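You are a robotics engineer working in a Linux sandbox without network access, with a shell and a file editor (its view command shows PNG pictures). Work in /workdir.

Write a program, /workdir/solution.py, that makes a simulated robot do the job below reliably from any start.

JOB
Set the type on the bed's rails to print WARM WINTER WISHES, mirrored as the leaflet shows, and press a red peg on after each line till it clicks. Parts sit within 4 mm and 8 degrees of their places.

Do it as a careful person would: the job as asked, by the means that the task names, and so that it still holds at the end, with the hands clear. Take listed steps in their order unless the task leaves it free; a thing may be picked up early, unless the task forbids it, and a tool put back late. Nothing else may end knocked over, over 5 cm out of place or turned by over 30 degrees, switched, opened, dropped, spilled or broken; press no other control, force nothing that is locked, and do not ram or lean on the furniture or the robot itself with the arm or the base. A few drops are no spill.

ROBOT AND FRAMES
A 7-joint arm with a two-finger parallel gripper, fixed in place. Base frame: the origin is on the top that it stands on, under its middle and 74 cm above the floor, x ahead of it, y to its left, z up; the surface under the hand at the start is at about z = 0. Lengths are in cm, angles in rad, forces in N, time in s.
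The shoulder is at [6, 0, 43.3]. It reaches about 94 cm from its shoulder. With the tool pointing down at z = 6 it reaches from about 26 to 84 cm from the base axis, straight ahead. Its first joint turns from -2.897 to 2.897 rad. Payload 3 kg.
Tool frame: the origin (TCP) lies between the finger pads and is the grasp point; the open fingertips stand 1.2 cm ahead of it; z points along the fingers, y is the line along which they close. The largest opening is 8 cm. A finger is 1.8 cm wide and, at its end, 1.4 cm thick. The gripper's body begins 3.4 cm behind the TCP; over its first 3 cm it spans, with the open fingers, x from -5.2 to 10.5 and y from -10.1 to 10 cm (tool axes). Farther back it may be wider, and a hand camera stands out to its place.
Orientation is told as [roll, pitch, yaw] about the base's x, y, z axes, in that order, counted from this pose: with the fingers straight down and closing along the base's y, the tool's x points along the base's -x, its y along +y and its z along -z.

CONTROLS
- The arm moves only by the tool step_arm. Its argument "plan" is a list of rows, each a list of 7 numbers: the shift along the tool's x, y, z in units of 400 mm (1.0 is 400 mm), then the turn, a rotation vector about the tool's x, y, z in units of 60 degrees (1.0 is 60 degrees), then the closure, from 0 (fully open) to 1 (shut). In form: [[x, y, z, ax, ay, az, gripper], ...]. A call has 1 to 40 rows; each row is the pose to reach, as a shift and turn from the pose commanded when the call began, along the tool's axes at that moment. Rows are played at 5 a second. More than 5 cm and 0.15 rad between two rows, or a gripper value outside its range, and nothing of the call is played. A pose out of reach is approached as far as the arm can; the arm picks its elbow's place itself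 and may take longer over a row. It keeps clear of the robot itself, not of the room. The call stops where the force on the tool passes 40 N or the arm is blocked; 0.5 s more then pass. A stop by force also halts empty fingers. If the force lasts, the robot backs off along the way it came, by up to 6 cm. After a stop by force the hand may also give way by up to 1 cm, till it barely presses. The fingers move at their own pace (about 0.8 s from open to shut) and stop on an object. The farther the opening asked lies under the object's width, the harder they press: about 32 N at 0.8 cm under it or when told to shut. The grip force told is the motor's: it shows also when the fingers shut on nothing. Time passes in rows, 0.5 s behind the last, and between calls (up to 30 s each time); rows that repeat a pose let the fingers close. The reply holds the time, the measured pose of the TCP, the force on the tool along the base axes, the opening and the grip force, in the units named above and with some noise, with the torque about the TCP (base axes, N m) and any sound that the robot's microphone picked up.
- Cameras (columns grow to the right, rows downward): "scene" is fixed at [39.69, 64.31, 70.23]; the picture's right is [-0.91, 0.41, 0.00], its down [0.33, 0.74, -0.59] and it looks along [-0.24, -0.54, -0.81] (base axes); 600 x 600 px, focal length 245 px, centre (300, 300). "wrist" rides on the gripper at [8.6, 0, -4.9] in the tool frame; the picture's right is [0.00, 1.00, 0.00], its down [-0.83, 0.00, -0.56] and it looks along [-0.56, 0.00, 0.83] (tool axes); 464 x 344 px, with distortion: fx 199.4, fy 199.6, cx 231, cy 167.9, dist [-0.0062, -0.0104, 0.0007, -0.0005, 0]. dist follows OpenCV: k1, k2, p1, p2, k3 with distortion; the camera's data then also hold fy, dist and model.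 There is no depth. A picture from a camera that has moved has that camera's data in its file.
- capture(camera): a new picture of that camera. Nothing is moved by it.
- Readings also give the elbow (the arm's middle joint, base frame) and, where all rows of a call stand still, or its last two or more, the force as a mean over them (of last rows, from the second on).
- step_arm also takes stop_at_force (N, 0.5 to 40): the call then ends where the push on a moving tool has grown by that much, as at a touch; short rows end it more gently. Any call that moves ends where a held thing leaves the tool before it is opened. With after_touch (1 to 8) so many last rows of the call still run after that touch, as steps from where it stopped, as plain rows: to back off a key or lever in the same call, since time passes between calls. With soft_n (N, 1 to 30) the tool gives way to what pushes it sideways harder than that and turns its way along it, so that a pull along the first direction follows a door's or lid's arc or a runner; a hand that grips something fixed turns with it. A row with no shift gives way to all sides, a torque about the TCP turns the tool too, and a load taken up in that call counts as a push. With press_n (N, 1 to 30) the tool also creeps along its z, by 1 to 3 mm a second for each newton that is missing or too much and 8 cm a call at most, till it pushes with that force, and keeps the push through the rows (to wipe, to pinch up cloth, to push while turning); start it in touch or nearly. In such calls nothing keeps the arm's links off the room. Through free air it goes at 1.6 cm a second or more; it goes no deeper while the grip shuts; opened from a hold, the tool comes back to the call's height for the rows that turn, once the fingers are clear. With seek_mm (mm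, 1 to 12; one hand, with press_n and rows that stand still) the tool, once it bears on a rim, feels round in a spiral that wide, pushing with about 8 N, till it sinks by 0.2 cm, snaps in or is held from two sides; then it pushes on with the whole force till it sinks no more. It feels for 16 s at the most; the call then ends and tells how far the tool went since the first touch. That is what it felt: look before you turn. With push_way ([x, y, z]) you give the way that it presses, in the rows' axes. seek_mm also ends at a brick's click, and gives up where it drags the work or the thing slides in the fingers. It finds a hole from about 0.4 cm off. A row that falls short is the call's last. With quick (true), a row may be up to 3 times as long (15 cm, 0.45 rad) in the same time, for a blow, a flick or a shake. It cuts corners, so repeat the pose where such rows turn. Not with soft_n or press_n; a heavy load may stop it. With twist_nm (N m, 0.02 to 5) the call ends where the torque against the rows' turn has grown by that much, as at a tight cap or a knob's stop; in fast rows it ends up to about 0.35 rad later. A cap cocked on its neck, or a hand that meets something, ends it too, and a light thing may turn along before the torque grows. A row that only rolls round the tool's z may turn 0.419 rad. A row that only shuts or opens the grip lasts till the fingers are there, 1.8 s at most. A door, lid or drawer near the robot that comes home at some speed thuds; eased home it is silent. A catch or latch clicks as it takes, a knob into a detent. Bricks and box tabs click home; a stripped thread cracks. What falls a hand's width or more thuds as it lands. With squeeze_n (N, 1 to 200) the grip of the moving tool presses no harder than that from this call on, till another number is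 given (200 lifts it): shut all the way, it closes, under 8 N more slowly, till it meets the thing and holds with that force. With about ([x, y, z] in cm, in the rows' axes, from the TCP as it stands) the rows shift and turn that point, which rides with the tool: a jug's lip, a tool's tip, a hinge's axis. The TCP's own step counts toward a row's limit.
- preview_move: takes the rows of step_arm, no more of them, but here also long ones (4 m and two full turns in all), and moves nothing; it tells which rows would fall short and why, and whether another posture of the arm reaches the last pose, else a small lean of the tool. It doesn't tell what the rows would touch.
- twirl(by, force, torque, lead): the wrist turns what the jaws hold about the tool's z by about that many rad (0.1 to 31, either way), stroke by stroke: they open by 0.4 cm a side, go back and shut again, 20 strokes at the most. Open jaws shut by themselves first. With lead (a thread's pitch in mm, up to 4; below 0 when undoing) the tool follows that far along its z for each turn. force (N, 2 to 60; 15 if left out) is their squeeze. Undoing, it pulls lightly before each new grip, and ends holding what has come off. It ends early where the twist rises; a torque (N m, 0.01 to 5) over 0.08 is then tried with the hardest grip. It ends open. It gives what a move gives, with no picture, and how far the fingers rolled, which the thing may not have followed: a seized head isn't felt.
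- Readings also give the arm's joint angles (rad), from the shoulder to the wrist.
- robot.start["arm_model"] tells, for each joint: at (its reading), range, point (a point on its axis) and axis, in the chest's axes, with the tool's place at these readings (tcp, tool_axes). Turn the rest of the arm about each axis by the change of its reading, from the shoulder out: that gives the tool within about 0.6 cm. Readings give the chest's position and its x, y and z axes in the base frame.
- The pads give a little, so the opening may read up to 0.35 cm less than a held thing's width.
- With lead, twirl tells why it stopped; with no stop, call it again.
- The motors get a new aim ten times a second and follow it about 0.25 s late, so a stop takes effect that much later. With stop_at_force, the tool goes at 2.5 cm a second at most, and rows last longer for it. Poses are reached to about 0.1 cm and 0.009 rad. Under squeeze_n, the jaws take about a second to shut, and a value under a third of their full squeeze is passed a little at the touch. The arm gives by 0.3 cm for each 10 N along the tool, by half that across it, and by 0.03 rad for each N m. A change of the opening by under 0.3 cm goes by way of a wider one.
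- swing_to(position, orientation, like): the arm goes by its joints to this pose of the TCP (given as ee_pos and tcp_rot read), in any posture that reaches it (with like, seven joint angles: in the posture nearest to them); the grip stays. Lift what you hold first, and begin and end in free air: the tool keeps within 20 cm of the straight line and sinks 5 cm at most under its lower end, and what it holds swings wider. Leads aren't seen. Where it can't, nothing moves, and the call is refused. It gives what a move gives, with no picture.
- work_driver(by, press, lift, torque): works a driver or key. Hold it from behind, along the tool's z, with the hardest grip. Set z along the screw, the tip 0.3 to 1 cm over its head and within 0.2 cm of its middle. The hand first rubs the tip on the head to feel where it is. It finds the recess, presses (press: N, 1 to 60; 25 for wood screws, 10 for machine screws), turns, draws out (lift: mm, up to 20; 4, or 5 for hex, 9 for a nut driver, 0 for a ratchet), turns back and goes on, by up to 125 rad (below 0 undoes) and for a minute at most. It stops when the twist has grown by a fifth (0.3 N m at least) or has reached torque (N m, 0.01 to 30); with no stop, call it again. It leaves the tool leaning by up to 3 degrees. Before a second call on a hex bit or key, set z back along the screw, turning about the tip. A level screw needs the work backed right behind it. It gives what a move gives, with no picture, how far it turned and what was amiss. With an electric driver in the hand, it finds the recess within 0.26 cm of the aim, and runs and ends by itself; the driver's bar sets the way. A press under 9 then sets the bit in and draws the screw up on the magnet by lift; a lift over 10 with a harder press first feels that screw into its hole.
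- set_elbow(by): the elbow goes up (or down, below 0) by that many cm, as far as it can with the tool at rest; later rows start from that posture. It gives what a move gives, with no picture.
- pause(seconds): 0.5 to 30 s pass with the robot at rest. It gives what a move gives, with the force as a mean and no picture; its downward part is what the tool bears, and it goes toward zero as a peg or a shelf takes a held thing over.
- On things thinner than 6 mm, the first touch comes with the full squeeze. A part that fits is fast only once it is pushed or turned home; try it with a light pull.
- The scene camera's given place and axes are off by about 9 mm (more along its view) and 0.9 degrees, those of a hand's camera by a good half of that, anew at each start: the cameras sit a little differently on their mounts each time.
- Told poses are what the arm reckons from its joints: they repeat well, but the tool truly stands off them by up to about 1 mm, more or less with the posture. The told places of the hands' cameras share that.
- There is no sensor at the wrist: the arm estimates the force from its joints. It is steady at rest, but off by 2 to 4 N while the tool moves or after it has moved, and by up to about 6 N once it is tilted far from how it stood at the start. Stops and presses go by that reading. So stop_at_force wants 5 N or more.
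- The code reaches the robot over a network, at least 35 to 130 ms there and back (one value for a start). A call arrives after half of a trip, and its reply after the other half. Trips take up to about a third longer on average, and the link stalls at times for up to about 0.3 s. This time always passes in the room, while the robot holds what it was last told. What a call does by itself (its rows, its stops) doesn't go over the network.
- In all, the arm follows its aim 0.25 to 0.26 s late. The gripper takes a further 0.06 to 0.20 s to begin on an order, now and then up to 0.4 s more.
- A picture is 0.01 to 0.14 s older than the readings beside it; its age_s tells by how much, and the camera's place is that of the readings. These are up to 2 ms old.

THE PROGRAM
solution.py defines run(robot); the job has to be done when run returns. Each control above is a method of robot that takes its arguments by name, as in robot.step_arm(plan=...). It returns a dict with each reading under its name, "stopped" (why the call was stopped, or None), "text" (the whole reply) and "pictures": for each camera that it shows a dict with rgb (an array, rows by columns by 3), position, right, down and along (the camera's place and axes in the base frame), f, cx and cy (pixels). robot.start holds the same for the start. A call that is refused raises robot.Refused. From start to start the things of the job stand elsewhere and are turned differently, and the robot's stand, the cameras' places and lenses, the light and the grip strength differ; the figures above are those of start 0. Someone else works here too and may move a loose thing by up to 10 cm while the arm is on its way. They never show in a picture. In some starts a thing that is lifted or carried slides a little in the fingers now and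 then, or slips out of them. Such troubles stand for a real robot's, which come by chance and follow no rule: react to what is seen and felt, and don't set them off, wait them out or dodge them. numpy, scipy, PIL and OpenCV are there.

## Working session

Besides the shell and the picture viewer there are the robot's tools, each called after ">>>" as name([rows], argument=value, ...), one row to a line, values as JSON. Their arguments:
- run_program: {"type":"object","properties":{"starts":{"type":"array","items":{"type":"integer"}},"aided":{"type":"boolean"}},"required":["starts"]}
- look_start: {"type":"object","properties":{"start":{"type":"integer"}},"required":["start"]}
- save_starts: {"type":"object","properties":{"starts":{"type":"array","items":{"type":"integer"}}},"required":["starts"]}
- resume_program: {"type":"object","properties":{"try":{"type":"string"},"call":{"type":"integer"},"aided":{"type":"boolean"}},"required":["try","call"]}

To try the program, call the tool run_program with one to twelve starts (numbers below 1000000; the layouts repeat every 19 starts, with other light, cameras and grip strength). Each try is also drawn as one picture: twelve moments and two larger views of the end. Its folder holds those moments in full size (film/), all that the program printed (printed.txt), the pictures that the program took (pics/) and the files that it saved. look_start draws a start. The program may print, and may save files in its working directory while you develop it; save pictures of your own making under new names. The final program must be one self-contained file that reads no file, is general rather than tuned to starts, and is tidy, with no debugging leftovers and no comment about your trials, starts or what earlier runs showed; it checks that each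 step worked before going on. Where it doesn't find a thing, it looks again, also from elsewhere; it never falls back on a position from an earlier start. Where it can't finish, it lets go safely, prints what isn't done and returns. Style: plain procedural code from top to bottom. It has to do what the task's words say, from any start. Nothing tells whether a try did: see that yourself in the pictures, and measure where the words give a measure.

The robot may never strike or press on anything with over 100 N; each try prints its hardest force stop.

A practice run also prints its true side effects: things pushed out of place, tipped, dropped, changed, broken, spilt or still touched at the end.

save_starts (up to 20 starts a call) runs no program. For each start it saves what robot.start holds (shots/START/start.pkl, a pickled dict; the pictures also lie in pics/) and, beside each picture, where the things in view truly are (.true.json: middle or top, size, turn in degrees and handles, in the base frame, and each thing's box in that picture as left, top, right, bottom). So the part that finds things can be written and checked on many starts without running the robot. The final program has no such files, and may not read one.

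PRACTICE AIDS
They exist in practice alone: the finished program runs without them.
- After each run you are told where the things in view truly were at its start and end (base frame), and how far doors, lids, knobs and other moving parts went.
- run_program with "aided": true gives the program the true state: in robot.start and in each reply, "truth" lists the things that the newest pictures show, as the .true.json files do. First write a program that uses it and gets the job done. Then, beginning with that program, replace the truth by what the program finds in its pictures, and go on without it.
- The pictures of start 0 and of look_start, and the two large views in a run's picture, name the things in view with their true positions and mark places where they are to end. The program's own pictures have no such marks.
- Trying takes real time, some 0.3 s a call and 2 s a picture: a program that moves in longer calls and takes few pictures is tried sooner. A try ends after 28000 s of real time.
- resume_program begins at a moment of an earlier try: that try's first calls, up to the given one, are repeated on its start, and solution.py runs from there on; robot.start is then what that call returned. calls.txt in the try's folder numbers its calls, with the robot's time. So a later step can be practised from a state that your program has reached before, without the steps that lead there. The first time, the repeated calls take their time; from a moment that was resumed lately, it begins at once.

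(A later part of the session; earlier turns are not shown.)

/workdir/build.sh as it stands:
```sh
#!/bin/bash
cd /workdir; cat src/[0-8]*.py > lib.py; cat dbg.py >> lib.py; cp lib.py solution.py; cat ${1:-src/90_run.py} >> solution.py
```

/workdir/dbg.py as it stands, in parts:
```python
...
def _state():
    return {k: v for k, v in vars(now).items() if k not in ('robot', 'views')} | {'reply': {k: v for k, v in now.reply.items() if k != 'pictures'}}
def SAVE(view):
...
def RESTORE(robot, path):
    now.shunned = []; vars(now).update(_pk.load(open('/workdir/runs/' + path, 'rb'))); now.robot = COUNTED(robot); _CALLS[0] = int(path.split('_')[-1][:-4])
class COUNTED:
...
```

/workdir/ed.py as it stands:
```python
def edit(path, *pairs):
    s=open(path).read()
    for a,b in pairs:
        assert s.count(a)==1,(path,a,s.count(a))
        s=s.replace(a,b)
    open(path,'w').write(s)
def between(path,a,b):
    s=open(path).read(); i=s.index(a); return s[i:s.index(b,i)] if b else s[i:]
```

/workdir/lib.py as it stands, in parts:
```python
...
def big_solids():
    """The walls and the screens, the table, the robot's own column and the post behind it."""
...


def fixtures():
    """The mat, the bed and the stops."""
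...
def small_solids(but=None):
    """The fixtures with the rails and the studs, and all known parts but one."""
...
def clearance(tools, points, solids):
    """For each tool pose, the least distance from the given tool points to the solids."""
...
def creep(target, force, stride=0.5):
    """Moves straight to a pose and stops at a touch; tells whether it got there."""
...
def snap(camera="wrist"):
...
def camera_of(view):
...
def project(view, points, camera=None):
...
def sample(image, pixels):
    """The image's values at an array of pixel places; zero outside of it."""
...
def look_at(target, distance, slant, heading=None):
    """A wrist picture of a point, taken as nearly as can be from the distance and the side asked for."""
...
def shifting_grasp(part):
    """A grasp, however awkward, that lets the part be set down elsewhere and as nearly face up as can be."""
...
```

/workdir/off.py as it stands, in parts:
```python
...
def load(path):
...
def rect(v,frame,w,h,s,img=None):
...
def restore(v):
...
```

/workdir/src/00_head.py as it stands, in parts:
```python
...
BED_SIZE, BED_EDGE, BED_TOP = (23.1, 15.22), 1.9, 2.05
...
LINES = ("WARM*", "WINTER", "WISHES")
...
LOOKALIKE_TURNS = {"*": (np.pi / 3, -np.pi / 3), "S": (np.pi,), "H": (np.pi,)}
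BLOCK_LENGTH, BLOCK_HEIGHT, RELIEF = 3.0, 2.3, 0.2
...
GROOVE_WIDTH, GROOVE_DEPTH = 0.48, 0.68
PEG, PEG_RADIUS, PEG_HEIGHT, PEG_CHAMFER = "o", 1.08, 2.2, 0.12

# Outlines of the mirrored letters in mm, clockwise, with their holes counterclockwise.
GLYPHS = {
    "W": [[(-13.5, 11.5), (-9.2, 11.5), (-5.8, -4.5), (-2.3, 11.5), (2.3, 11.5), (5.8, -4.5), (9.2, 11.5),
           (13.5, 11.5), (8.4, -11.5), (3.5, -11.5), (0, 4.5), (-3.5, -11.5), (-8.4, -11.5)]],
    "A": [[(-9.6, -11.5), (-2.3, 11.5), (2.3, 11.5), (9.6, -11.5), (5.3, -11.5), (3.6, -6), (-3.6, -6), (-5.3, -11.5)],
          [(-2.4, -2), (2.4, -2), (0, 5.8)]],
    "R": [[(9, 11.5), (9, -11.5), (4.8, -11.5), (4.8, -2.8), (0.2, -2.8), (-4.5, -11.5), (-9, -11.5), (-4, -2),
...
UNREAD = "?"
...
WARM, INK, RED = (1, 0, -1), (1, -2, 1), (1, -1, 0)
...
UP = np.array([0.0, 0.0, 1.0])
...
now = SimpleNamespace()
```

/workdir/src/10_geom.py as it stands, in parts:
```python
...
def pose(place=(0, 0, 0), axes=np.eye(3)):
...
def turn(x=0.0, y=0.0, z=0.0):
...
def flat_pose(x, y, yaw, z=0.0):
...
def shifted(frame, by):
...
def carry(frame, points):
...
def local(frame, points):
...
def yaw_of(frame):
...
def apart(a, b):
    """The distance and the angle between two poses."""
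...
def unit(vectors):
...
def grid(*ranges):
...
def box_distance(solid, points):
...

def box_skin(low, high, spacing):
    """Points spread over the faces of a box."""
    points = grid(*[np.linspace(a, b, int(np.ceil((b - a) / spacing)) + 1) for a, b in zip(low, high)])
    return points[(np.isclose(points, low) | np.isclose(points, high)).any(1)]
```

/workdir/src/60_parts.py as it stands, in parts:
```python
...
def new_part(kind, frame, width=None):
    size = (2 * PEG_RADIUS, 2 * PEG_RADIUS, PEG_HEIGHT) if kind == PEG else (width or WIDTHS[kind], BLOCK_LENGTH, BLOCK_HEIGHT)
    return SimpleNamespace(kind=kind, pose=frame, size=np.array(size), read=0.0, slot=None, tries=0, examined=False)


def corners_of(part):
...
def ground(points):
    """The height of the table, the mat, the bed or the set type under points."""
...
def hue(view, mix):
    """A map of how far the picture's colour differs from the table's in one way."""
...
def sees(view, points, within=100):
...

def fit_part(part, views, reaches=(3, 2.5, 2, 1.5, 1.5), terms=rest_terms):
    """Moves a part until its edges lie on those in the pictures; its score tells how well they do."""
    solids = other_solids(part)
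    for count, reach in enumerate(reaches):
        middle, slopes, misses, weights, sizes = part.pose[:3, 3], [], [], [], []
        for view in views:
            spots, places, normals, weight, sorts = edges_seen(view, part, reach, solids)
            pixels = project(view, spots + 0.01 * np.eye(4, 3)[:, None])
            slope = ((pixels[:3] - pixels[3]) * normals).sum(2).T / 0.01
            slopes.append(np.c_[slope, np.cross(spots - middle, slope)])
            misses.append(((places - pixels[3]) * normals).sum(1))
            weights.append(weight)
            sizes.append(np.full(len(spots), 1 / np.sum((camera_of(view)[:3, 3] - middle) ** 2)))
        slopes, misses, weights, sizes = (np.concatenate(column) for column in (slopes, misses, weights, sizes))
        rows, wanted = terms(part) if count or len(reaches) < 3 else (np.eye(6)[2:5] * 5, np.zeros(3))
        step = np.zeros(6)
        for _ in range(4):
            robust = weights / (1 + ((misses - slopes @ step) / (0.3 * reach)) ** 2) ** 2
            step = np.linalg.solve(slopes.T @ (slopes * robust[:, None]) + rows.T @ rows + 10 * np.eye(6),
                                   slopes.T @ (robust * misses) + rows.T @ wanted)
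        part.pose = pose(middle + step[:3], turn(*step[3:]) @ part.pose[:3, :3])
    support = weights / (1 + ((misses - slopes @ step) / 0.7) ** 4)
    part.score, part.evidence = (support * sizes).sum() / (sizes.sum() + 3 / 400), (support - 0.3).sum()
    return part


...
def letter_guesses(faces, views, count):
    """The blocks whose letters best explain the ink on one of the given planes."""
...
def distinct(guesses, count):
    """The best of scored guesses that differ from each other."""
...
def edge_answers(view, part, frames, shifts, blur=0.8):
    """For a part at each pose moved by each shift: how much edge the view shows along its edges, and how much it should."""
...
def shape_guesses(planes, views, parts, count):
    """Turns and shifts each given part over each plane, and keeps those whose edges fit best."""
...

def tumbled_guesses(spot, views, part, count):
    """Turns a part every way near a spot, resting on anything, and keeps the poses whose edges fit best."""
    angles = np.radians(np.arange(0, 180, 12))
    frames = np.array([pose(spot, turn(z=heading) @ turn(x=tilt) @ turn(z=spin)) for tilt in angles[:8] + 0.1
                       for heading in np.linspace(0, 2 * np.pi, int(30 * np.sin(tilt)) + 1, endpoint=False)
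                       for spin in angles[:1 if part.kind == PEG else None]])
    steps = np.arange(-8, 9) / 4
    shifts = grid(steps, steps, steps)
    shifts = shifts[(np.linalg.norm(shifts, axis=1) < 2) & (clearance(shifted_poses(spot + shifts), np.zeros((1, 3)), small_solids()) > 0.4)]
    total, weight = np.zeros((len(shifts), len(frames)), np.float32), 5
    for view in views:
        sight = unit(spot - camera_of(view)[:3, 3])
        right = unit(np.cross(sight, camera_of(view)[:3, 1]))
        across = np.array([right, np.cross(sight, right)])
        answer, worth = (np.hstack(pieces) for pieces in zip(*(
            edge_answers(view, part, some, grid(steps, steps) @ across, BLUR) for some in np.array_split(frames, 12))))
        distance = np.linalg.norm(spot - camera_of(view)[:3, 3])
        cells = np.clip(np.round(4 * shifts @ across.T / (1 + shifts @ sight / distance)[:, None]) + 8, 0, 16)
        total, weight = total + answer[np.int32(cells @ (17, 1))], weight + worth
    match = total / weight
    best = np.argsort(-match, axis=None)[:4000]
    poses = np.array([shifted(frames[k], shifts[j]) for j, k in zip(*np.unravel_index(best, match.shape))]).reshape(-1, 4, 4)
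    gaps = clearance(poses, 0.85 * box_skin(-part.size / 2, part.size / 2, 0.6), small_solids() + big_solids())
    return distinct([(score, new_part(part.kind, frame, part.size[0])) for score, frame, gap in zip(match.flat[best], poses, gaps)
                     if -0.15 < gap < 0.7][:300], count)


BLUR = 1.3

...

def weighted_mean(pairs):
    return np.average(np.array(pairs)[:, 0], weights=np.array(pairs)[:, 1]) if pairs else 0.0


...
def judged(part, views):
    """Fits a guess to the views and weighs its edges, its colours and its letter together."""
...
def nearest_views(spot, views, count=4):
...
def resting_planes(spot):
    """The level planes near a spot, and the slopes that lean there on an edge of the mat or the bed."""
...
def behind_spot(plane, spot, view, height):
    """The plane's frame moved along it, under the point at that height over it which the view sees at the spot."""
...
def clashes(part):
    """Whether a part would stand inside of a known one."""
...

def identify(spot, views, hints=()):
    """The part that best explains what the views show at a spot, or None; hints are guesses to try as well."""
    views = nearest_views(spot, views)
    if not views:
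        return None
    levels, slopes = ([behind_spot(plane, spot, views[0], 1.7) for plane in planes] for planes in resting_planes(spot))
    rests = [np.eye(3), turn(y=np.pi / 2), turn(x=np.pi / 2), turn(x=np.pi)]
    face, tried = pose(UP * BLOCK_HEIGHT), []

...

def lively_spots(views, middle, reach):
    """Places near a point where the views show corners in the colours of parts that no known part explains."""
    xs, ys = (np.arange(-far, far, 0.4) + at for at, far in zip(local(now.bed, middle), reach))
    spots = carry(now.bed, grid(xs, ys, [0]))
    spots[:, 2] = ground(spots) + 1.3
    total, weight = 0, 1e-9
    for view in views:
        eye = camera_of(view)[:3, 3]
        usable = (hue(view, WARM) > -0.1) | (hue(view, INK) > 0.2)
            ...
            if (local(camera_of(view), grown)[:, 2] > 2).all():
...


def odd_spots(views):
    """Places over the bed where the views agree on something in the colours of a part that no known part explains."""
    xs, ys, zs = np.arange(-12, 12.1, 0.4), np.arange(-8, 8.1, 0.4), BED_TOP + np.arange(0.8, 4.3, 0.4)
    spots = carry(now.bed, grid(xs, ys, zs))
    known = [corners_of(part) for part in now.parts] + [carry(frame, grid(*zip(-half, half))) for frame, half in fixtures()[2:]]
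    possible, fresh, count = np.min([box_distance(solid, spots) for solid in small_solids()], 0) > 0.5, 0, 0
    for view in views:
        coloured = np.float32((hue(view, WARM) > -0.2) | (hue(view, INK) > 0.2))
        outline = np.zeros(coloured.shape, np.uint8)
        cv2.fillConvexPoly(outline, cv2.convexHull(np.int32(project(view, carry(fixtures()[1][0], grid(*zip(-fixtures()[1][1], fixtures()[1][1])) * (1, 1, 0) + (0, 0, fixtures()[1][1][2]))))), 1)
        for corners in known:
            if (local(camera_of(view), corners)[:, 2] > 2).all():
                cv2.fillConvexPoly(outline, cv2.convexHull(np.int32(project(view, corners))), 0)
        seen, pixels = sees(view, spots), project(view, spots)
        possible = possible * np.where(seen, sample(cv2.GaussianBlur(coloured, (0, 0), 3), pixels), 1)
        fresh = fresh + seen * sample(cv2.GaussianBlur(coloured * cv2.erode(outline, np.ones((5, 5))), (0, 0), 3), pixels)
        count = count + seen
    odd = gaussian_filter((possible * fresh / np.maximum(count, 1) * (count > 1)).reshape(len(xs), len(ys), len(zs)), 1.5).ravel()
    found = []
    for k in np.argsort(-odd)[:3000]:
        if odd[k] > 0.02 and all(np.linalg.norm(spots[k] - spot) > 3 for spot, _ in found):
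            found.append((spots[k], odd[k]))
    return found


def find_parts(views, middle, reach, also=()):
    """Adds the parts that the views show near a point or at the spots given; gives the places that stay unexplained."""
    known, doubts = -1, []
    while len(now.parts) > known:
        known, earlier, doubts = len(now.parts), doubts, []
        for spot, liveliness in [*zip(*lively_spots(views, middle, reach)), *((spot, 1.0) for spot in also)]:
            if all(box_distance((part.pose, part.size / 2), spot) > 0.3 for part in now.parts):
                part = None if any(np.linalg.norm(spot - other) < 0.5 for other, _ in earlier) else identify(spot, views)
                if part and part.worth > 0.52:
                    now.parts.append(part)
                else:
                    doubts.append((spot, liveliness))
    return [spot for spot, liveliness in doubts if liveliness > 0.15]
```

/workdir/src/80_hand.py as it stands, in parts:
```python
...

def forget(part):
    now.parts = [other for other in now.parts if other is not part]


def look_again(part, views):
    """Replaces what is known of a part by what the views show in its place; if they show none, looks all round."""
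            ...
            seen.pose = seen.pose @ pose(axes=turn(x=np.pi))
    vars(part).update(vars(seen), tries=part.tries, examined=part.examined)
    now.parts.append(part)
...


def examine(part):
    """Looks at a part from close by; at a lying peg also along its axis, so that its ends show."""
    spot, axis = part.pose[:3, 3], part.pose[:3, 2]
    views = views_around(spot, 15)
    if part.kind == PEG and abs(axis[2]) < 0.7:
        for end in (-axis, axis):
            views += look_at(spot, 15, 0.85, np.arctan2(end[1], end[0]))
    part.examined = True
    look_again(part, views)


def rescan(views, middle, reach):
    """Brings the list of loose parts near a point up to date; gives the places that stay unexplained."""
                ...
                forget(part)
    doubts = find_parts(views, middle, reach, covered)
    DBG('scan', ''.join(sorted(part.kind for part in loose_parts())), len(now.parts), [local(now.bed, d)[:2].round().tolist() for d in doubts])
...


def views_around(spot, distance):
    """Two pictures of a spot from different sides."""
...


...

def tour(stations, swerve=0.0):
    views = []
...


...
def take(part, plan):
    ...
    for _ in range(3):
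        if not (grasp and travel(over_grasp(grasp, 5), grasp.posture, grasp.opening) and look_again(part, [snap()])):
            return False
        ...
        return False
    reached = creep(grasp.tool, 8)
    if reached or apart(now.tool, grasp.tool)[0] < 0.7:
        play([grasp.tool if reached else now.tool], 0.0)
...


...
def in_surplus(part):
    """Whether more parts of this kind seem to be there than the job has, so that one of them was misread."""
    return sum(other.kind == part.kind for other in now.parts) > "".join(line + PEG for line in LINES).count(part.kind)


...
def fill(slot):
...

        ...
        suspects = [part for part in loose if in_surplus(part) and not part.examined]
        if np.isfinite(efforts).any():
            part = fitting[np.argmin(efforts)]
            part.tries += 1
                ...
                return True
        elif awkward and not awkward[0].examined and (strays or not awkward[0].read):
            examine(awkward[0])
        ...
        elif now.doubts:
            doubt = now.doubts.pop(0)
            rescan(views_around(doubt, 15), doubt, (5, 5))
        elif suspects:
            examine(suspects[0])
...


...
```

View /workdir/a.png

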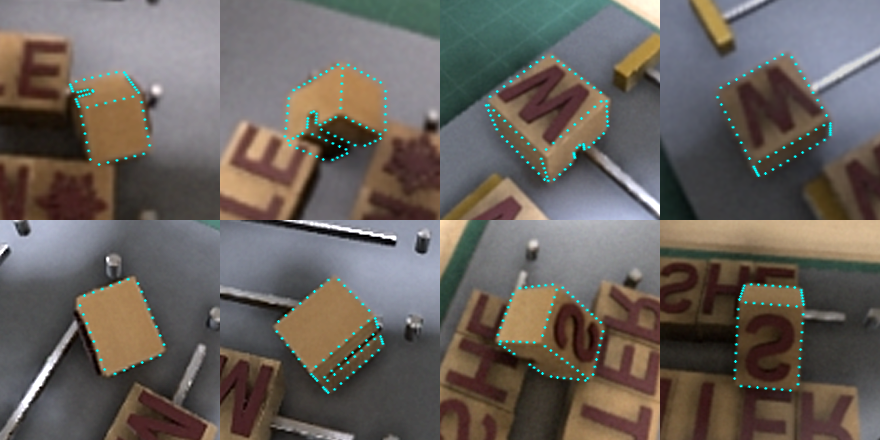

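```bash
cd /workdir && export OMP_NUM_THREADS=1 OPENBLAS_NUM_THREADS=1 && python - <<'E'
from ed import *
P='src/60_parts.py'
edit(P,
(between(P,'def tumbled_guesses(','def weighted_mean('),
'''def tumbled_guesses(spot, views, part, count):
    """Turns a part every way near a spot, resting on anything, and keeps the poses whose edges fit best."""
    angles = np.radians(np.arange(0, 180, 12))
    frames = np.array([pose(spot, turn(z=heading) @ turn(x=tilt) @ turn(z=spin)) for tilt in angles[:8] + 0.1
                       for heading in np.linspace(0, 2 * np.pi, int(30 * np.sin(tilt)) + 1, endpoint=False)
                       for spin in angles[:1 if part.kind == PEG else None]])
    steps, solids = np.arange(-8, 9) / 4, small_solids() + big_solids()
    shifts = grid(steps, steps, steps)
    shifts = shifts[(np.linalg.norm(shifts, axis=1) < 2) & (distance_to(solids, spot + shifts) > 0.4)]
    total, weight = np.zeros((len(shifts), len(frames)), np.float32), 5
    for view in views:
        sight = spot - camera_of(view)[:3, 3]
        right = unit(np.cross(sight, camera_of(view)[:3, 1]))
        across = np.array([right, np.cross(unit(sight), right)])
        answer, worth = (np.hstack(pieces) for pieces in zip(*(
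            edge_answers(view, part, some, grid(steps, steps) @ across, 1.3) for some in np.array_split(frames, 12))))
        cells = np.clip(np.round(4 * shifts @ across.T / (1 + shifts @ sight / (sight @ sight))[:, None]) + 8, 0, 16)
        total, weight = total + answer[np.int32(cells @ (17, 1))], weight + worth
    match = total / weight
    best = np.argsort(-match, axis=None)[:4000]
    poses = np.array([shifted(frames[k], shifts[j]) for j, k in zip(*np.unravel_index(best, match.shape))]).reshape(-1, 4, 4)
    gaps = clearance(poses, 0.85 * box_skin(-part.size / 2, part.size / 2, 0.6), solids)
    guesses = [(score, new_part(part.kind, frame, part.size[0])) for score, frame, gap in zip(match.flat[best], poses, gaps)
               if -0.15 < gap < 0.7]
    return [fit_part(guess, views, (4, 3), no_terms) for guess in distinct(guesses[:300], count)]


'''),
('''def fit_part(''','''def no_terms(_):
    return np.zeros((0, 6)), np.zeros(0)


def fit_part('''),
('slot=None, tries=0, examined=False)','slot=None, tries=0, examined=False,\n                           views=[])'),
(between(P,'def identify(','def lively_spots('),
'''def identify(spot, views, hints=(), thorough=False):
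    """The part that best explains what the views show at a spot, or None.

    Hints are guesses to try as well; a thorough search also tries parts that lie askew.
    """
    views = nearest_views(spot, views)
    if not views:
        return None
    levels, slopes = ([behind_spot(plane, spot, views[0], 1.7) for plane in planes] for planes in resting_planes(spot))
    rests = [np.eye(3), turn(y=np.pi / 2), turn(x=np.pi / 2), turn(x=np.pi)]
    face, tried, thorough = pose(UP * BLOCK_HEIGHT), [], thorough and len(views) > 1

    def weigh(guesses):
        tried.extend(part for part in (judged(guess, views) for guess in guesses if not clashes(guess)) if not clashes(part))
        return max(tried, key=belief_in, default=None)

    def read_letters(faces, count):
        best = weigh([part for plane in faces for part in letter_guesses([plane], views, count)])
        turns = LOOKALIKE_TURNS.get(best.kind, ()) if best else ()
        return weigh([new_part(best.kind, best.pose @ flat_pose(0, 0, by)) for by in turns])

    weigh([fit_part(new_part(hint.kind, hint.pose, hint.size[0]), views, (5, 4)) for hint in hints])
    around = spot + grid((-0.8, 0, 0.8), (-0.8, 0, 0.8), [0])
    if np.mean([sample(hue(view, RED), project(view, around)) for view in views[:2]], 0).max() > 0.55:
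        upright, lying = ([new_part(PEG, pose(axes=axes))] for axes in rests[:2])
        best = weigh([part for plane in levels + slopes for part in shape_guesses([plane], views, upright, 1)]
                     + shape_guesses(levels, views, lying, 3) + (tumbled_guesses(spot, views, upright[0], 6) if thorough else []))
        if best and best.kind == PEG and best.worth > 0.6:
            return best
    best = read_letters([plane @ face for plane in levels + slopes], 2)
    if best and best.kind in GLYPHS and best.read > 0.85 and best.worth > (0.8 if thorough else 0.65):
        return best
    leans = [levels[0] @ pose(UP * 1.7, turn(z=heading) @ turn(y=0.4)) @ pose(UP * 1.1) for heading in np.arange(8) * np.pi / 4]
    blocks = [new_part(UNREAD, pose(axes=axes), width) for axes in rests for width in (1.3, 2.0, 2.4, 3.0)]
    best = weigh(letter_guesses(leans, views, 4) + shape_guesses(levels, views, blocks, 12))
    if not thorough or best and best.kind == UNREAD and best.worth > 0.7:
        return best
    weigh([new_part(UNREAD, guess.pose @ pose(axes=flip), width) for widths in ((1.3,), (2.2, 2.0, 2.4), (2.73, 3.0))
           for guess in tumbled_guesses(spot, views, new_part(UNREAD, np.eye(4), widths[0]), 8)
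           for width, flip in product(widths, rests[::3])])
    boxes = distinct([(part.worth, part) for part in tried if part.kind == UNREAD], 4)
    return read_letters([part.pose @ pose(UP * (BLOCK_HEIGHT - RELIEF) / 2 + UP * RELIEF / 2) for part in boxes], 2)


'''),
(between(P,'def odd_spots(',None),
'''def odd_spots(views):
    """Places over the bed where the views agree on something in the colours of a part that no known part explains."""
    xs, ys, zs = np.arange(-12, 12.1, 0.4), np.arange(-8, 8.1, 0.4), BED_TOP + np.arange(0.8, 4.3, 0.4)
    spots = carry(now.bed, grid(xs, ys, zs))
    backdrop = carry(now.bed, grid((-14, 14), (-BED_SIZE[1] / 2, 10), [BED_TOP]))
    known = [corners_of(part) for part in now.parts] + [carry(frame, grid(*zip(-half, half))) for frame, half in fixtures()[2:]]
    possible, fresh, count = distance_to(small_solids(), spots) > 0.5, 0, 0
    for view in views:
        coloured = np.float32((hue(view, WARM) > -0.2) | (hue(view, INK) > 0.2))
        bare = np.zeros(coloured.shape, np.uint8)
        for corners in [backdrop] + known:
            if (local(camera_of(view), corners)[:, 2] > 2).all():
                cv2.fillConvexPoly(bare, cv2.convexHull(np.int32(project(view, corners))), int(corners is backdrop))
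        seen, pixels = sees(view, spots, 32), project(view, spots)
        possible = possible * np.where(seen, sample(cv2.GaussianBlur(coloured, (0, 0), 3), pixels), 1)
        fresh = fresh + seen * sample(cv2.GaussianBlur(coloured * cv2.erode(bare, np.ones((5, 5))), (0, 0), 3), pixels)
        count = count + seen
    odd = gaussian_filter(np.reshape(possible * fresh / np.maximum(count, 1) * (count > 1), (len(xs), len(ys), -1)), 1.5).ravel()
    found = []
    while odd.max() > 0.12 and len(found) < 3:
        found.append(spots[odd.argmax()])
        odd[np.linalg.norm(spots - found[-1], axis=1) < 3] = 0
    return found


def find_parts(views, middle, reach, also, thorough):
    """Adds the parts that the views show near a point or at the spots given; gives the places that stay unexplained."""
    known, doubts = -1, []
    while len(now.parts) > known:
        known, earlier, doubts = len(now.parts), doubts, []
        odd = odd_spots(views) if len(now.parts) < len(ALL_KINDS) else []
        for spot, liveliness in [*((spot, 1.0) for spot in odd + also), *zip(*lively_spots(views, middle, reach))]:
            if all(box_distance((part.pose, part.size / 2), spot) > 0.3 for part in now.parts):
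                tried = any(np.linalg.norm(spot - other) < 0.5 for other, _ in earlier)
                part = None if tried else identify(spot, views, (), thorough and len(now.parts) < len(ALL_KINDS))
                if part and part.worth > 0.52:
                    now.parts.append(part)
                else:
                    doubts.append((spot, liveliness))
    return [spot for spot, liveliness in doubts if liveliness > 0.15]
'''))
edit('src/10_geom.py',('def box_skin(','''def distance_to(solids, points):
    return np.min([box_distance(solid, points) for solid in solids], 0)


def box_skin('''))
edit('src/00_head.py',('PEG, PEG_RADIUS, PEG_HEIGHT, PEG_CHAMFER = "o", 1.08, 2.2, 0.12\n','PEG, PEG_RADIUS, PEG_HEIGHT, PEG_CHAMFER = "o", 1.08, 2.2, 0.12\nALL_KINDS = "".join(line + PEG for line in LINES)\n'))
H='src/80_hand.py'
edit(H,
('''    forget(part)
    seen = identify(part.pose[:3, 3], views, [part])
''','''    forget(part)
    seen = identify(part.pose[:3, 3], views, [part], len(views) > 1 and not part.views)
'''),
('''def look_again(part, views):''','''def glance_at(part):
    """Looks at a part from where the hand is; if it hasn't moved, the pictures from its examination count too."""
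    view = snap()
    forget(part)
    seen = judged(new_part(part.kind, part.pose, part.size[0]), [view])
    if seen.worth < 0.3 or apart(seen.pose, part.pose)[0] > 0.5:
        part.views = []
    return look_again(part, [view] + part.views)


def look_again(part, views):'''),
('tries=part.tries, examined=part.examined)','tries=part.tries, examined=part.examined, views=part.views)'),
('''    views = views_around(spot, 15)
    if part.kind == PEG''','''    views = views_around(spot, 15, 3)
    if part.kind == PEG'''),
('''    part.examined = True
    look_again(part, views)
''','''    part.examined, part.views = True, []
    look_again(part, views)
    part.views = views
'''),
('def rescan(views, middle, reach):','def rescan(views, middle, reach, thorough=False):'),
('find_parts(views, middle, reach, covered)','find_parts(views, middle, reach, covered, thorough)'),
(between(H,'def views_around(','def tour('),'''def views_around(spot, distance, count=2):
    """Pictures of a spot from different sides."""
    views = look_at(spot, distance, 0.35)
    heading, step = yaw_of(now.tool) + np.pi, 1.3 * np.sign(now.joints[6] + 0.8)
    for k in range(1, count):
        views += look_at(spot, distance, 0.5, heading + k * step)
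    return views


def inspect(spot):
    """Looks closely for whatever lies at a spot."""
    rescan(views_around(spot, 15, 3), spot, (4.5, 4.5), True)


def search_near(spot):
    """Looks for a part that is no longer where it was."""
    spot = np.r_[spot[:2], ground(spot) + 1.2]
    for doubt in rescan(views_around(spot, 24), spot, (15, 15))[:3]:
        if len(now.parts) < len(ALL_KINDS):
            inspect(doubt)


'''),
('grasp.opening) and look_again(part, [snap()])):','grasp.opening) and glance_at(part)):'),
('''    reached = creep(grasp.tool, 8)
''','''    reached, part.views = creep(grasp.tool, 8), []
'''),
('''"".join(line + PEG for line in LINES).count''','ALL_KINDS.count'),
('''        if np.isfinite(efforts).any():
''','''        if strays and not strays[0].examined:
            examine(strays[0])
        elif np.isfinite(efforts).any():
'''),
('''not awkward[0].examined and (strays or not awkward[0].read):''','''not awkward[0].examined and not awkward[0].read:'''),
('''            doubt = now.doubts.pop(0)
            rescan(views_around(doubt, 15), doubt, (5, 5))
''','''            inspect(now.doubts.pop(0))
'''))
edit('dbg.py',("    return {k: v for k, v in vars(now).items() if k not in ('robot', 'views')} |",
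"    return {k: v for k, v in vars(now).items() if k not in ('robot', 'views')} | {'parts': [SimpleNamespace(**vars(p) | {'views': []}) if p.views else p for p in now.parts]} |"),
("now.robot = COUNTED(robot); _CALLS","[vars(p).setdefault('views', []) for p in now.parts]; now.robot = COUNTED(robot); _CALLS"))
E
./build.sh; cat t8.py | head -30; cat > t39.py <<'E'
from off import *
import time
CASES=[('023_start28',(102,103),(49.3,12.7,3.9),2.12),('023_start53',(66,67),(36.0,-25.3,4.5),3.02),('023_start50',(38,39),(26.2,47.6,3.8),2.73),('023_start21',(163,164),(41.0,-21.7,5.0),2.18)]
for run,ns,true,w in CASES:
    V={v.number:v for v in load('runs/'+run)}; views=[V[n] for n in ns]; restore(views[0]); now.held=None
    now.parts=[p for p in now.parts if np.linalg.norm(p.pose[:3,3]-true)>2 or p.slot]; n=len(now.parts)
    t=time.time(); rescan(views,np.array(true),(4.5,4.5),True)
    for p in now.parts[n:]:
        g=shifting_grasp(p)
        print(run,round(time.time()-t),p.kind,p.size[0],p.worth.round(2),p.pose[:3,3]-true,'tilt',np.degrees(np.arccos(p.pose[2,2])).round(),g and (g.total.round(1),g.due,g.width,g.opening))
E
python t39.py
```

```text
from off import *
import time, multiprocessing as mp
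cv2.setNumThreads(1)
def one(run):
    s,W=prep(run); A=W; W=W[:16] if '006' not in run else W[:-5]; T=truth(s%19)
    t0=time.time(); doubts=find_parts(W,carry(now.bed,(0,-1,0)),(52,32)); dt=time.time()-t0
    doubts=[d for d in doubts if np.linalg.norm(np.abs(local(now.bed,d)[:2]-MAT_MIDDLE)-np.array(MAT_SIZE)/2)>2]; out='%s %.0fs n=%d %s doubts %s'%(run[5:],dt,len(now.parts),''.join(sorted(p.kind for p in now.parts)),[local(now.bed,d)[:2].round().tolist() for d in doubts])
    ims=[]
    def add(c,parts,txt):
        V=nearest_views(c,W)
        if V: im=crop(V[0],c,parts=parts,px=150); cv2.putText(im,txt,(2,12),0,0.42,(255,255,255)); ims.append(im)
    for t in T:
        if short(t) not in list(WIDTHS)+['o']: continue
        p=min(now.parts,key=lambda p:np.linalg.norm(p.pose[:3,3]-t['centre'])); d=p.pose[:3,3]-t['centre']; tilt=np.degrees(np.arccos(min(1,p.pose[2,2])))
        dy=(np.degrees(yaw_of(p.pose))-t['yaw']+180)%360-180
        if p.kind in 'IHN*': dy=(dy+90)%180-90
        if t['tilt']>60 or p.kind=='o': dy=0
        if np.linalg.norm(d)>0.25 or (p.kind!=short(t) and t['tilt']<60) or abs(tilt-t['tilt'])>4 or abs(dy)>5:
            out+='\n   BAD %s tilt %d at %s: %s w%.1f d=%s tilt %.0f dyaw %.0f worth %.2f'%(short(t),t['tilt'],local(now.bed,t['centre'])[:2].round(),p.kind,p.size[0],d.round(1),tilt,dy,p.worth)
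            if np.linalg.norm(d)>2: add(np.array(t['centre']),[],'%d miss %s'%(s,short(t)))
    for p in now.parts:
        if (p.kind=='?' and (p.worth<.55 or abs(p.pose[2,0])<.99)) or (p.kind=='o' and (p.pose[2,2]<.99 or p.worth<.68)) or (p.kind in WIDTHS and (p.read<0.85 or p.worth<.6)): add(p.pose[:3,3],[p],'%d %s %.2f %.2f t%d'%(s,p.kind,p.worth,p.read,np.degrees(np.arccos(min(1,p.pose[2,2])))))
    for d in doubts: add(d,[],'%d doubt'%s)
    pickle.dump(now.parts,open(run+'/parts.pkl','wb'))
    return out,ims
R=[r for r in RUNS if len(sys.argv)<2 or r.split('start')[1] in sys.argv[1:]]
with mp.Pool(2) as P: res=P.map(one,R)
for o,_ in res: print(o)
mont([i for _,ims in res for i in ims],12,1,'a.png')
scan ??EHISSooo 20 []
023_start28 9 ? 2.0 0.71 [ 0.116 -0.102 -0.039] tilt 89.0 (np.float64(6.4), 1, np.float64(2.3), np.float64(3.000000000000006))
scan EEHIINRSSTWWooo 20 []
023_start53 8 W 3.02 0.87 [ 0.071 -0.099 -0.095] tilt 0.0 (np.float64(0.5), 0, np.float64(3.0), np.float64(4.399999999999997))
scan ??EEHIIRSSTWWooo 20 []
023_start50 11 ? 2.73 0.76 [0.195 0.03  0.045] tilt 90.0 (np.float64(4.1), 0, np.float64(2.73), np.float64(5.082751540553831))
scan Sooo 20 [[-3.0, -5.0]]
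023_start21 9 S 2.18 0.96 [-0.024 -0.144 -0.078] tilt 46.0 (np.float64(1.1), 0, np.float64(2.18), np.float64(3.5800000000000107))
```

```bash
cd /workdir && cat > mk8.sh <<'E'
#!/bin/bash
cd /workdir; n=$(grep -n "^_block, _peg" exp8.py | cut -d: -f1); tail -n +$n exp8.py > /tmp/inj.py; cat src/90_run.py > exp8.py; echo >> exp8.py; echo >> exp8.py; cat /tmp/inj.py >> exp8.py; ./build.sh exp8.py
E
chmod +x mk8.sh; ./mk8.sh; python -c "import solution"; cat > sd.py <<'E'
import sys,glob
for run in sorted(glob.glob('runs/%s_*'%sys.argv[1])):
    out=[]
    for l in open(run+'/log.txt'):
        h,t=l.strip().split('] ',1); w=t.split(); c=h.split()[2]
        if w[0]=='DROP': out.append('\n  %s %s%s:'%(c,w[1],''.join(w[2:])))
        elif w[0] in('MISSED','AMISS','UNSUITED','REFUSED','elbow'): out.append(w[0])
        elif w[0]=='scan': out.append('s'+w[2])
        elif w[0]=='aside': out.append('A')
        elif w[0]=='again' and (len(w)<5 or float(w[4])<0.5): out.append('lo')
        elif w[0]=='STOP' and 'changed by' not in t and 'sank' not in t and 'left the' not in t: out.append('STOP')
    print(run[5:],' '.join(out)[:1500],'\n  ->',open(run+'/printed.txt').read()[:40].replace('\n',' '))
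E
```

```text
(no output)
```

>>> run_program(starts=[28,53,50,21])

```text
start 28: the program ran to its end; ended at 1431 s after 953 calls; force stops 0; side effects: none; picture: runs/024_start28/film.png
truly, at the start (base frame, cm): letter w block middle [50.2, 44.8, 1.2], turned 15.0 degrees; letter a block middle [70.5, 15.8, 2.1], turned -61.0 degrees; letter r block middle [66.9, 26.6, 2.1], turned -15.0 degrees; letter m block middle [21.5, -13.9, 2.1], turned 40.0 degrees; snowflake block middle [63.9, 8.3, 2.1], turned -139.0 degrees; letter w block middle [39.8, -19.5, 2.1], turned -84.0 degrees; letter i block middle [31.2, -8.7, 2.1], turned 154.0 degrees; letter n block middle [64.7, 43.5, 1.2], turned -96.0 degrees; letter t block middle [61.5, 39.2, 2.1], turned -135.0 degrees; letter e block middle [24.3, -18.8, 1.8], turned 114.0 degrees; letter r block middle [74.3, 22.8, 2.1], turned 34.0 degrees; letter w block middle [47.4, -10.2, 2.1], turned 4.0 degrees; letter i block middle [71.6, 27.5, 2.1], turned 39.0 degrees; letter s block middle [49.0, -2.9, 2.1], turned 157.0 degrees; letter h block middle [39.5, -10.8, 2.1], turned 105.0 degrees; letter e block middle [65.3, 32.8, 2.1], turned -93.0 degrees
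truly, at the end (base frame, cm): letter w block middle [37.3, 9.4, 3.2], turned -135.0 degrees; letter a block middle [46.0, 4.5, 3.2], turned -135.0 degrees; letter r block middle [47.6, 6.1, 3.2], turned -135.0 degrees; letter m block middle [49.2, 7.6, 3.2], turned -135.0 degrees; snowflake block middle [51.0, 9.4, 3.2], turned 45.0 degrees; letter w block middle [40.6, 6.0, 3.2], turned -135.0 degrees; letter i block middle [38.8, 10.9, 3.2], turned -135.0 degrees; letter n block middle [43.4, 8.6, 3.2], turned -135.0 degrees; letter t block middle [44.9, 10.2, 3.2], turned -134.0 degrees; letter e block middle [43.0, 15.1, 3.2], turned -135.0 degrees; letter r block middle [47.9, 13.2, 3.2], turned -135.0 degrees; letter w block middle [44.2, 2.7, 3.2], turned -135.0 degrees; letter i block middle [42.2, 7.4, 3.2], turned 45.0 degrees; letter s block middle [40.1, 12.1, 3.2], turned -135.0 degrees; letter h block middle [41.6, 13.6, 3.2], turned -135.0 degrees; letter e block middle [46.4, 11.8, 3.2], turned -135.0 degrees

start 53: the program ran to its end; ended at 1686 s after 1103 calls; force stops 0; side effects: none; picture: runs/024_start53/film.png
truly, at the start (base frame, cm): letter w block middle [72.7, -13.4, 1.6], turned -95.0 degrees; letter a block middle [79.9, -23.1, 1.2], turned -107.0 degrees; letter r block middle [71.6, -20.0, 2.1], turned -118.0 degrees; letter m block middle [14.0, -22.3, 2.1], turned 21.0 degrees; snowflake block middle [20.8, -28.1, 2.1], turned -141.0 degrees; letter w block middle [5.0, -14.4, 1.2], turned 40.0 degrees; letter i block middle [10.5, -39.9, 2.1], turned 39.0 degrees; letter n block middle [65.7, -41.9, 2.1], turned -45.0 degrees; letter t block middle [66.3, -16.8, 2.1], turned -170.0 degrees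; letter e block middle [38.5, -13.4, 1.2], turned -78.0 degrees; letter r block middle [80.5, -17.9, 1.2], turned -11.0 degrees; letter w block middle [45.8, -43.7, 1.8], turned 10.0 degrees; letter i block middle [81.2, -38.1, 1.2], turned 30.0 degrees; letter s block middle [5.7, -35.8, 1.2], turned 169.0 degrees; letter h block middle [46.1, -6.6, 1.2], turned 67.0 degrees; letter e block middle [65.4, -36.1, 2.1], turned -5.0 degrees
truly, at the end (base frame, cm): letter w block middle [38.1, -29.3, 3.2], turned 180.0 degrees; letter a block middle [40.9, -29.3, 3.2], turned -180.0 degrees; letter r block middle [43.1, -29.3, 3.2], turned 180.0 degrees; letter m block middle [45.3, -29.3, 3.2], turned -180.0 degrees; snowflake block middle [47.9, -29.3, 3.2], turned 180.0 degrees; letter w block middle [38.0, -24.5, 3.2], turned -180.0 degrees; letter i block middle [40.2, -19.7, 3.2], turned 0.0 degrees; letter n block middle [41.8, -24.5, 3.2], turned 0.0 degrees; letter t block middle [44.0, -24.5, 3.2], turned 180.0 degrees; letter e block middle [46.1, -19.7, 3.2], turned -180.0 degrees; letter r block middle [48.2, -24.5, 3.2], turned -180.0 degrees; letter w block middle [38.1, -19.7, 3.2], turned -180.0 degrees; letter i block middle [40.1, -24.5, 3.2], turned 0.0 degrees; letter s block middle [48.1, -19.7, 3.2], turned 179.0 degrees; letter h block middle [44.0, -19.7, 3.2], turned -180.0 degrees; letter e block middle [46.2, -24.5, 3.2], turned -180.0 degrees

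start 50: the program ran to its end; ended at 1243 s after 854 calls; force stops 0; side effects: none; picture: runs/024_start50/film.png
truly, at the start (base frame, cm): letter w block middle [21.1, 67.7, 2.1], turned 132.0 degrees; letter a block middle [5.7, 46.5, 1.2], turned -175.0 degrees; letter r block middle [36.8, 55.3, 2.1], turned -81.0 degrees; letter m block middle [41.4, 38.5, 2.1], turned -51.0 degrees; snowflake block middle [38.3, 17.1, 2.1], turned 173.0 degrees; letter w block middle [32.1, 25.0, 2.1], turned -97.0 degrees; letter i block middle [13.5, 38.7, 1.6], turned -86.0 degrees; letter n block middle [16.3, 80.4, 1.0], turned 33.0 degrees; letter t block middle [25.2, 73.8, 2.1], turned 140.0 degrees; letter e block middle [23.1, 16.5, 2.1], turned -69.0 degrees; letter r block middle [42.8, 52.0, 2.1], turned -17.0 degrees; letter w block middle [31.9, 6.2, 1.2], turned -157.0 degrees; letter i block middle [5.9, 60.3, 1.2], turned 32.0 degrees; letter s block middle [43.9, 26.4, 1.8], turned 123.0 degrees; letter h block middle [36.2, 34.4, 2.1], turned -156.0 degrees; letter e block middle [41.0, 67.3, 2.1], turned 54.0 degrees
truly, at the end (base frame, cm): letter w block middle [29.3, 38.1, 3.2], turned -90.0 degrees; letter a block middle [29.3, 40.8, 3.2], turned -90.0 degrees; letter r block middle [29.3, 42.9, 3.2], turned -90.0 degrees; letter m block middle [29.3, 45.1, 3.2], turned -90.0 degrees; snowflake block middle [29.3, 47.7, 3.2], turned -90.0 degrees; letter w block middle [19.7, 38.1, 3.2], turned -90.0 degrees; letter i block middle [19.7, 40.2, 3.2], turned 90.0 degrees; letter n block middle [24.5, 41.8, 3.2], turned -90.0 degrees; letter t block middle [24.5, 44.1, 3.2], turned -90.0 degrees; letter e block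 middle [19.7, 46.0, 3.2], turned -90.0 degrees; letter r block middle [24.5, 48.3, 3.2], turned -90.0 degrees; letter w block middle [24.5, 38.0, 3.2], turned -90.0 degrees; letter i block middle [24.5, 40.1, 3.2], turned -90.0 degrees; letter s block middle [19.7, 48.0, 3.2], turned -90.0 degrees; letter h block middle [19.7, 44.0, 3.2], turned -90.0 degrees; letter e block middle [24.5, 46.3, 3.2], turned -90.0 degrees
solution.py:1646: RuntimeWarning: invalid value encountered in arccos
  DBG('shut', now.reply['gripper_width'], grasp.width, grasp.total, np.degrees(np.arccos(-now.tool[2, 2])), np.array(now.reply['force']))

start 21: the program ran to its end; ended at 1367 s after 914 calls; force stops 0; side effects: none; picture: runs/024_start21/film.png
truly, at the start (base frame, cm): letter w block middle [76.0, -18.7, 1.2], turned 88.0 degrees; letter a block middle [58.6, -29.2, 2.1], turned 115.0 degrees; letter r block middle [54.3, -4.8, 1.2], turned -48.0 degrees; snowflake block middle [10.3, -23.5, 2.1], turned 83.0 degrees; letter w block middle [33.0, -36.2, 2.1], turned -59.0 degrees; letter i block middle [4.9, -34.0, 2.1], turned 152.0 degrees; letter n block middle [67.6, -44.6, 1.6], turned 4.0 degrees; letter t block middle [50.8, -37.1, 2.1], turned 80.0 degrees; letter e block middle [26.8, -40.4, 2.1], turned 73.0 degrees; letter r block middle [58.2, -17.6, 2.1], turned -83.0 degrees; letter w block middle [29.9, -13.0, 1.2], turned -162.0 degrees; letter i block middle [59.5, -37.4, 2.1], turned 143.0 degrees; letter s block middle [38.9, -45.7, 1.1], turned -73.0 degrees; letter h block middle [19.6, -33.8, 2.1], turned -25.0 degrees; letter e block middle [72.2, -40.8, 2.1], turned -106.0 degrees; letter s block middle [5.6, -38.8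, 2.1], turned -46.0 degrees
truly, at the end (base frame, cm): letter w block middle [32.9, -24.6, 3.2], turned 180.0 degrees; letter a block middle [35.7, -29.4, 3.2], turned 180.0 degrees; letter r block middle [37.9, -29.4, 3.2], turned 180.0 degrees; letter m block middle [40.1, -29.4, 3.2], turned 180.0 degrees; snowflake block middle [42.8, -29.4, 3.2], turned 0.0 degrees; letter w block middle [33.1, -29.4, 3.2], turned -180.0 degrees; letter i block middle [35.2, -19.7, 3.2], turned -180.0 degrees; letter n block middle [36.8, -24.6, 3.2], turned 180.0 degrees; letter t block middle [39.0, -24.6, 3.2], turned 180.0 degrees; letter e block middle [41.1, -24.6, 3.2], turned 180.0 degrees; letter r block middle [43.1, -24.6, 3.2], turned 180.0 degrees; letter w block middle [33.0, -19.7, 3.2], turned -180.0 degrees; letter i block middle [35.1, -24.6, 3.2], turned 180.0 degrees; letter s block middle [43.1, -19.8, 3.2], turned -180.0 degrees; letter h block middle [39.1, -19.8, 3.2], turned 180.0 degrees; letter e block middle [41.0, -19.7, 3.2], turned -180.0 degrees
```

```bash
cd /workdir; ./build.sh; cp -r src old/src_024; python sd.py 024; grep -c snap runs/024_*/log.txt; python - <<'E'
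import cv2,glob,numpy as np
ims=[cv2.imread(f)[600:800,760:1160] if 0 else cv2.imread(f)[600:1000,690:1230] for f in sorted(glob.glob('/workdir/runs/024_*/film.png'))]
E
cat > fin.py <<'E'
from off import *
# final look of each run: the bed from the last views
ims=[]
for run in sorted(glob.glob('runs/%s_*'%sys.argv[1])):
    v=load(run)[-1]; restore(v); im=rect(v,now.bed@pose((0,0,4.3)),19,15,0.07)[0][:,:,::-1]
    im=np.clip(im*(200/max(np.percentile(im,97),40)),0,255).astype(np.uint8).copy(); cv2.putText(im,run[14:],(3,14),0,0.5,(0,255,255),1); ims.append(im)
n=min(5,len(ims))
while len(ims)%n: ims.append(0*ims[0])
cv2.imwrite('a.png',np.vstack([np.hstack(ims[k:k+n]) for k in range(0,len(ims),n)]))
E
python fin.py 024
```

```text
024_start21 s20 
  c45 W[-3.05,-1.64,3.4]: s20 
  c88 A[-0.35,0.0,2.41]: s20 
  c130 R[-0.93,0.94,3.6]: s20 A 
  c221 W[-2.79,-1.48,3.4]: s20 A 
  c295 N[-1.62,-0.77,3.4]: s20 A 
  c354 T[-0.35,0.0,1.37]: 
  c381 E[-0.35,0.0,2.34]: s20 s20 s20 MISSED A A A A 
  c556 W[1.39,0.68,3.6]: s20 A 
  c653 H[-1.33,-0.6,3.4]: s19 s20 A 
  c726 S[1.74,1.15,3.6]: s19 s20 A 
  c816 o[-3.61,-1.97,3.4]: s20 
  c851 o[-0.35,0.0,3.37]: s20 A 
  -> 
024_start28 s20 
  c45 W[-0.35,0.0,1.65]: s20 
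  c109 R[-3.27,-1.77,3.4]: s20 A 
  c187 *[-0.35,0.0,2.46]: s20 s20 
  c240 W[-0.35,0.0,2.64]: s20 
  c298 N[-0.35,0.0,2.58]: s20 s20 A 
  c373 T[-2.37,-1.23,3.4]: s20 
  c413 E[-2.25,-1.15,3.4]: s20 A 
  c468 R[0.88,2.13,3.6]: s20 A 
  c523 W[-2.82,-1.5,3.4]: s20 s20 A 
  c641 H[-1.96,-0.97,3.4]: s20 A A A A A MISSED 
  c817 o[-0.79,-0.27,3.4]: s20 A lo s19 s20 
  -> 
024_start50 s20 
  c65 A[-0.35,0.0,3.19]: s20 
  c145 *[-1.42,-0.65,3.4]: s20 A A A 
  c241 W[-0.48,1.14,3.6]: s20 A A UNSUITED A s20 
  c387 E[-0.52,-0.1,3.4]: s20 
  c448 W[0.79,-0.45,3.6]: s18 s20 A A A 
  c569 S[-0.73,-0.23,3.4]: s20 A 
  c625 H[1.19,0.03,3.6]: s20 A 
  c682 E[1.02,-0.3,3.6]: s20 A A 
  c755 S[-3.44,-1.87,3.4]: s20 
  -> solution.py:1646: RuntimeWarning: invali
024_start53 s20 
  c45 W[-0.35,0.0,2.23]: s20 
  c85 A[-0.35,0.0,1.98]: s20 A 
  c179 *[-0.59,3.63,3.6]: s20 A s20 A A A 
  c287 W[1.84,0.49,3.6]: s20 
  c329 I[0.25,-0.63,3.6]: s20 A lo s20 A 
  c409 N[-1.56,-0.74,3.4]: s20 A 
  c466 T[-0.35,0.0,2.0]: s20 A 
  c521 E[-0.35,0.0,1.39]: 
  c546 R[-2.51,-1.31,3.4]: s20 A A s20 A A A 
  c681 W[-1.98,-0.99,3.4]: s20 lo s20 A lo s20 lo s20 A 
  c864 S[-2.4,-1.24,3.4]: s20 A A A 
  c960 o[-1.25,-0.54,3.4]: s20 
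  c1002 o[-1.27,-0.55,3.4]: s20 
  c1043 o[-0.35,0.0,1.43]: s20 A 
  -> 
runs/024_start21/log.txt:3
runs/024_start28/log.txt:3
runs/024_start50/log.txt:3
runs/024_start53/log.txt:3
```

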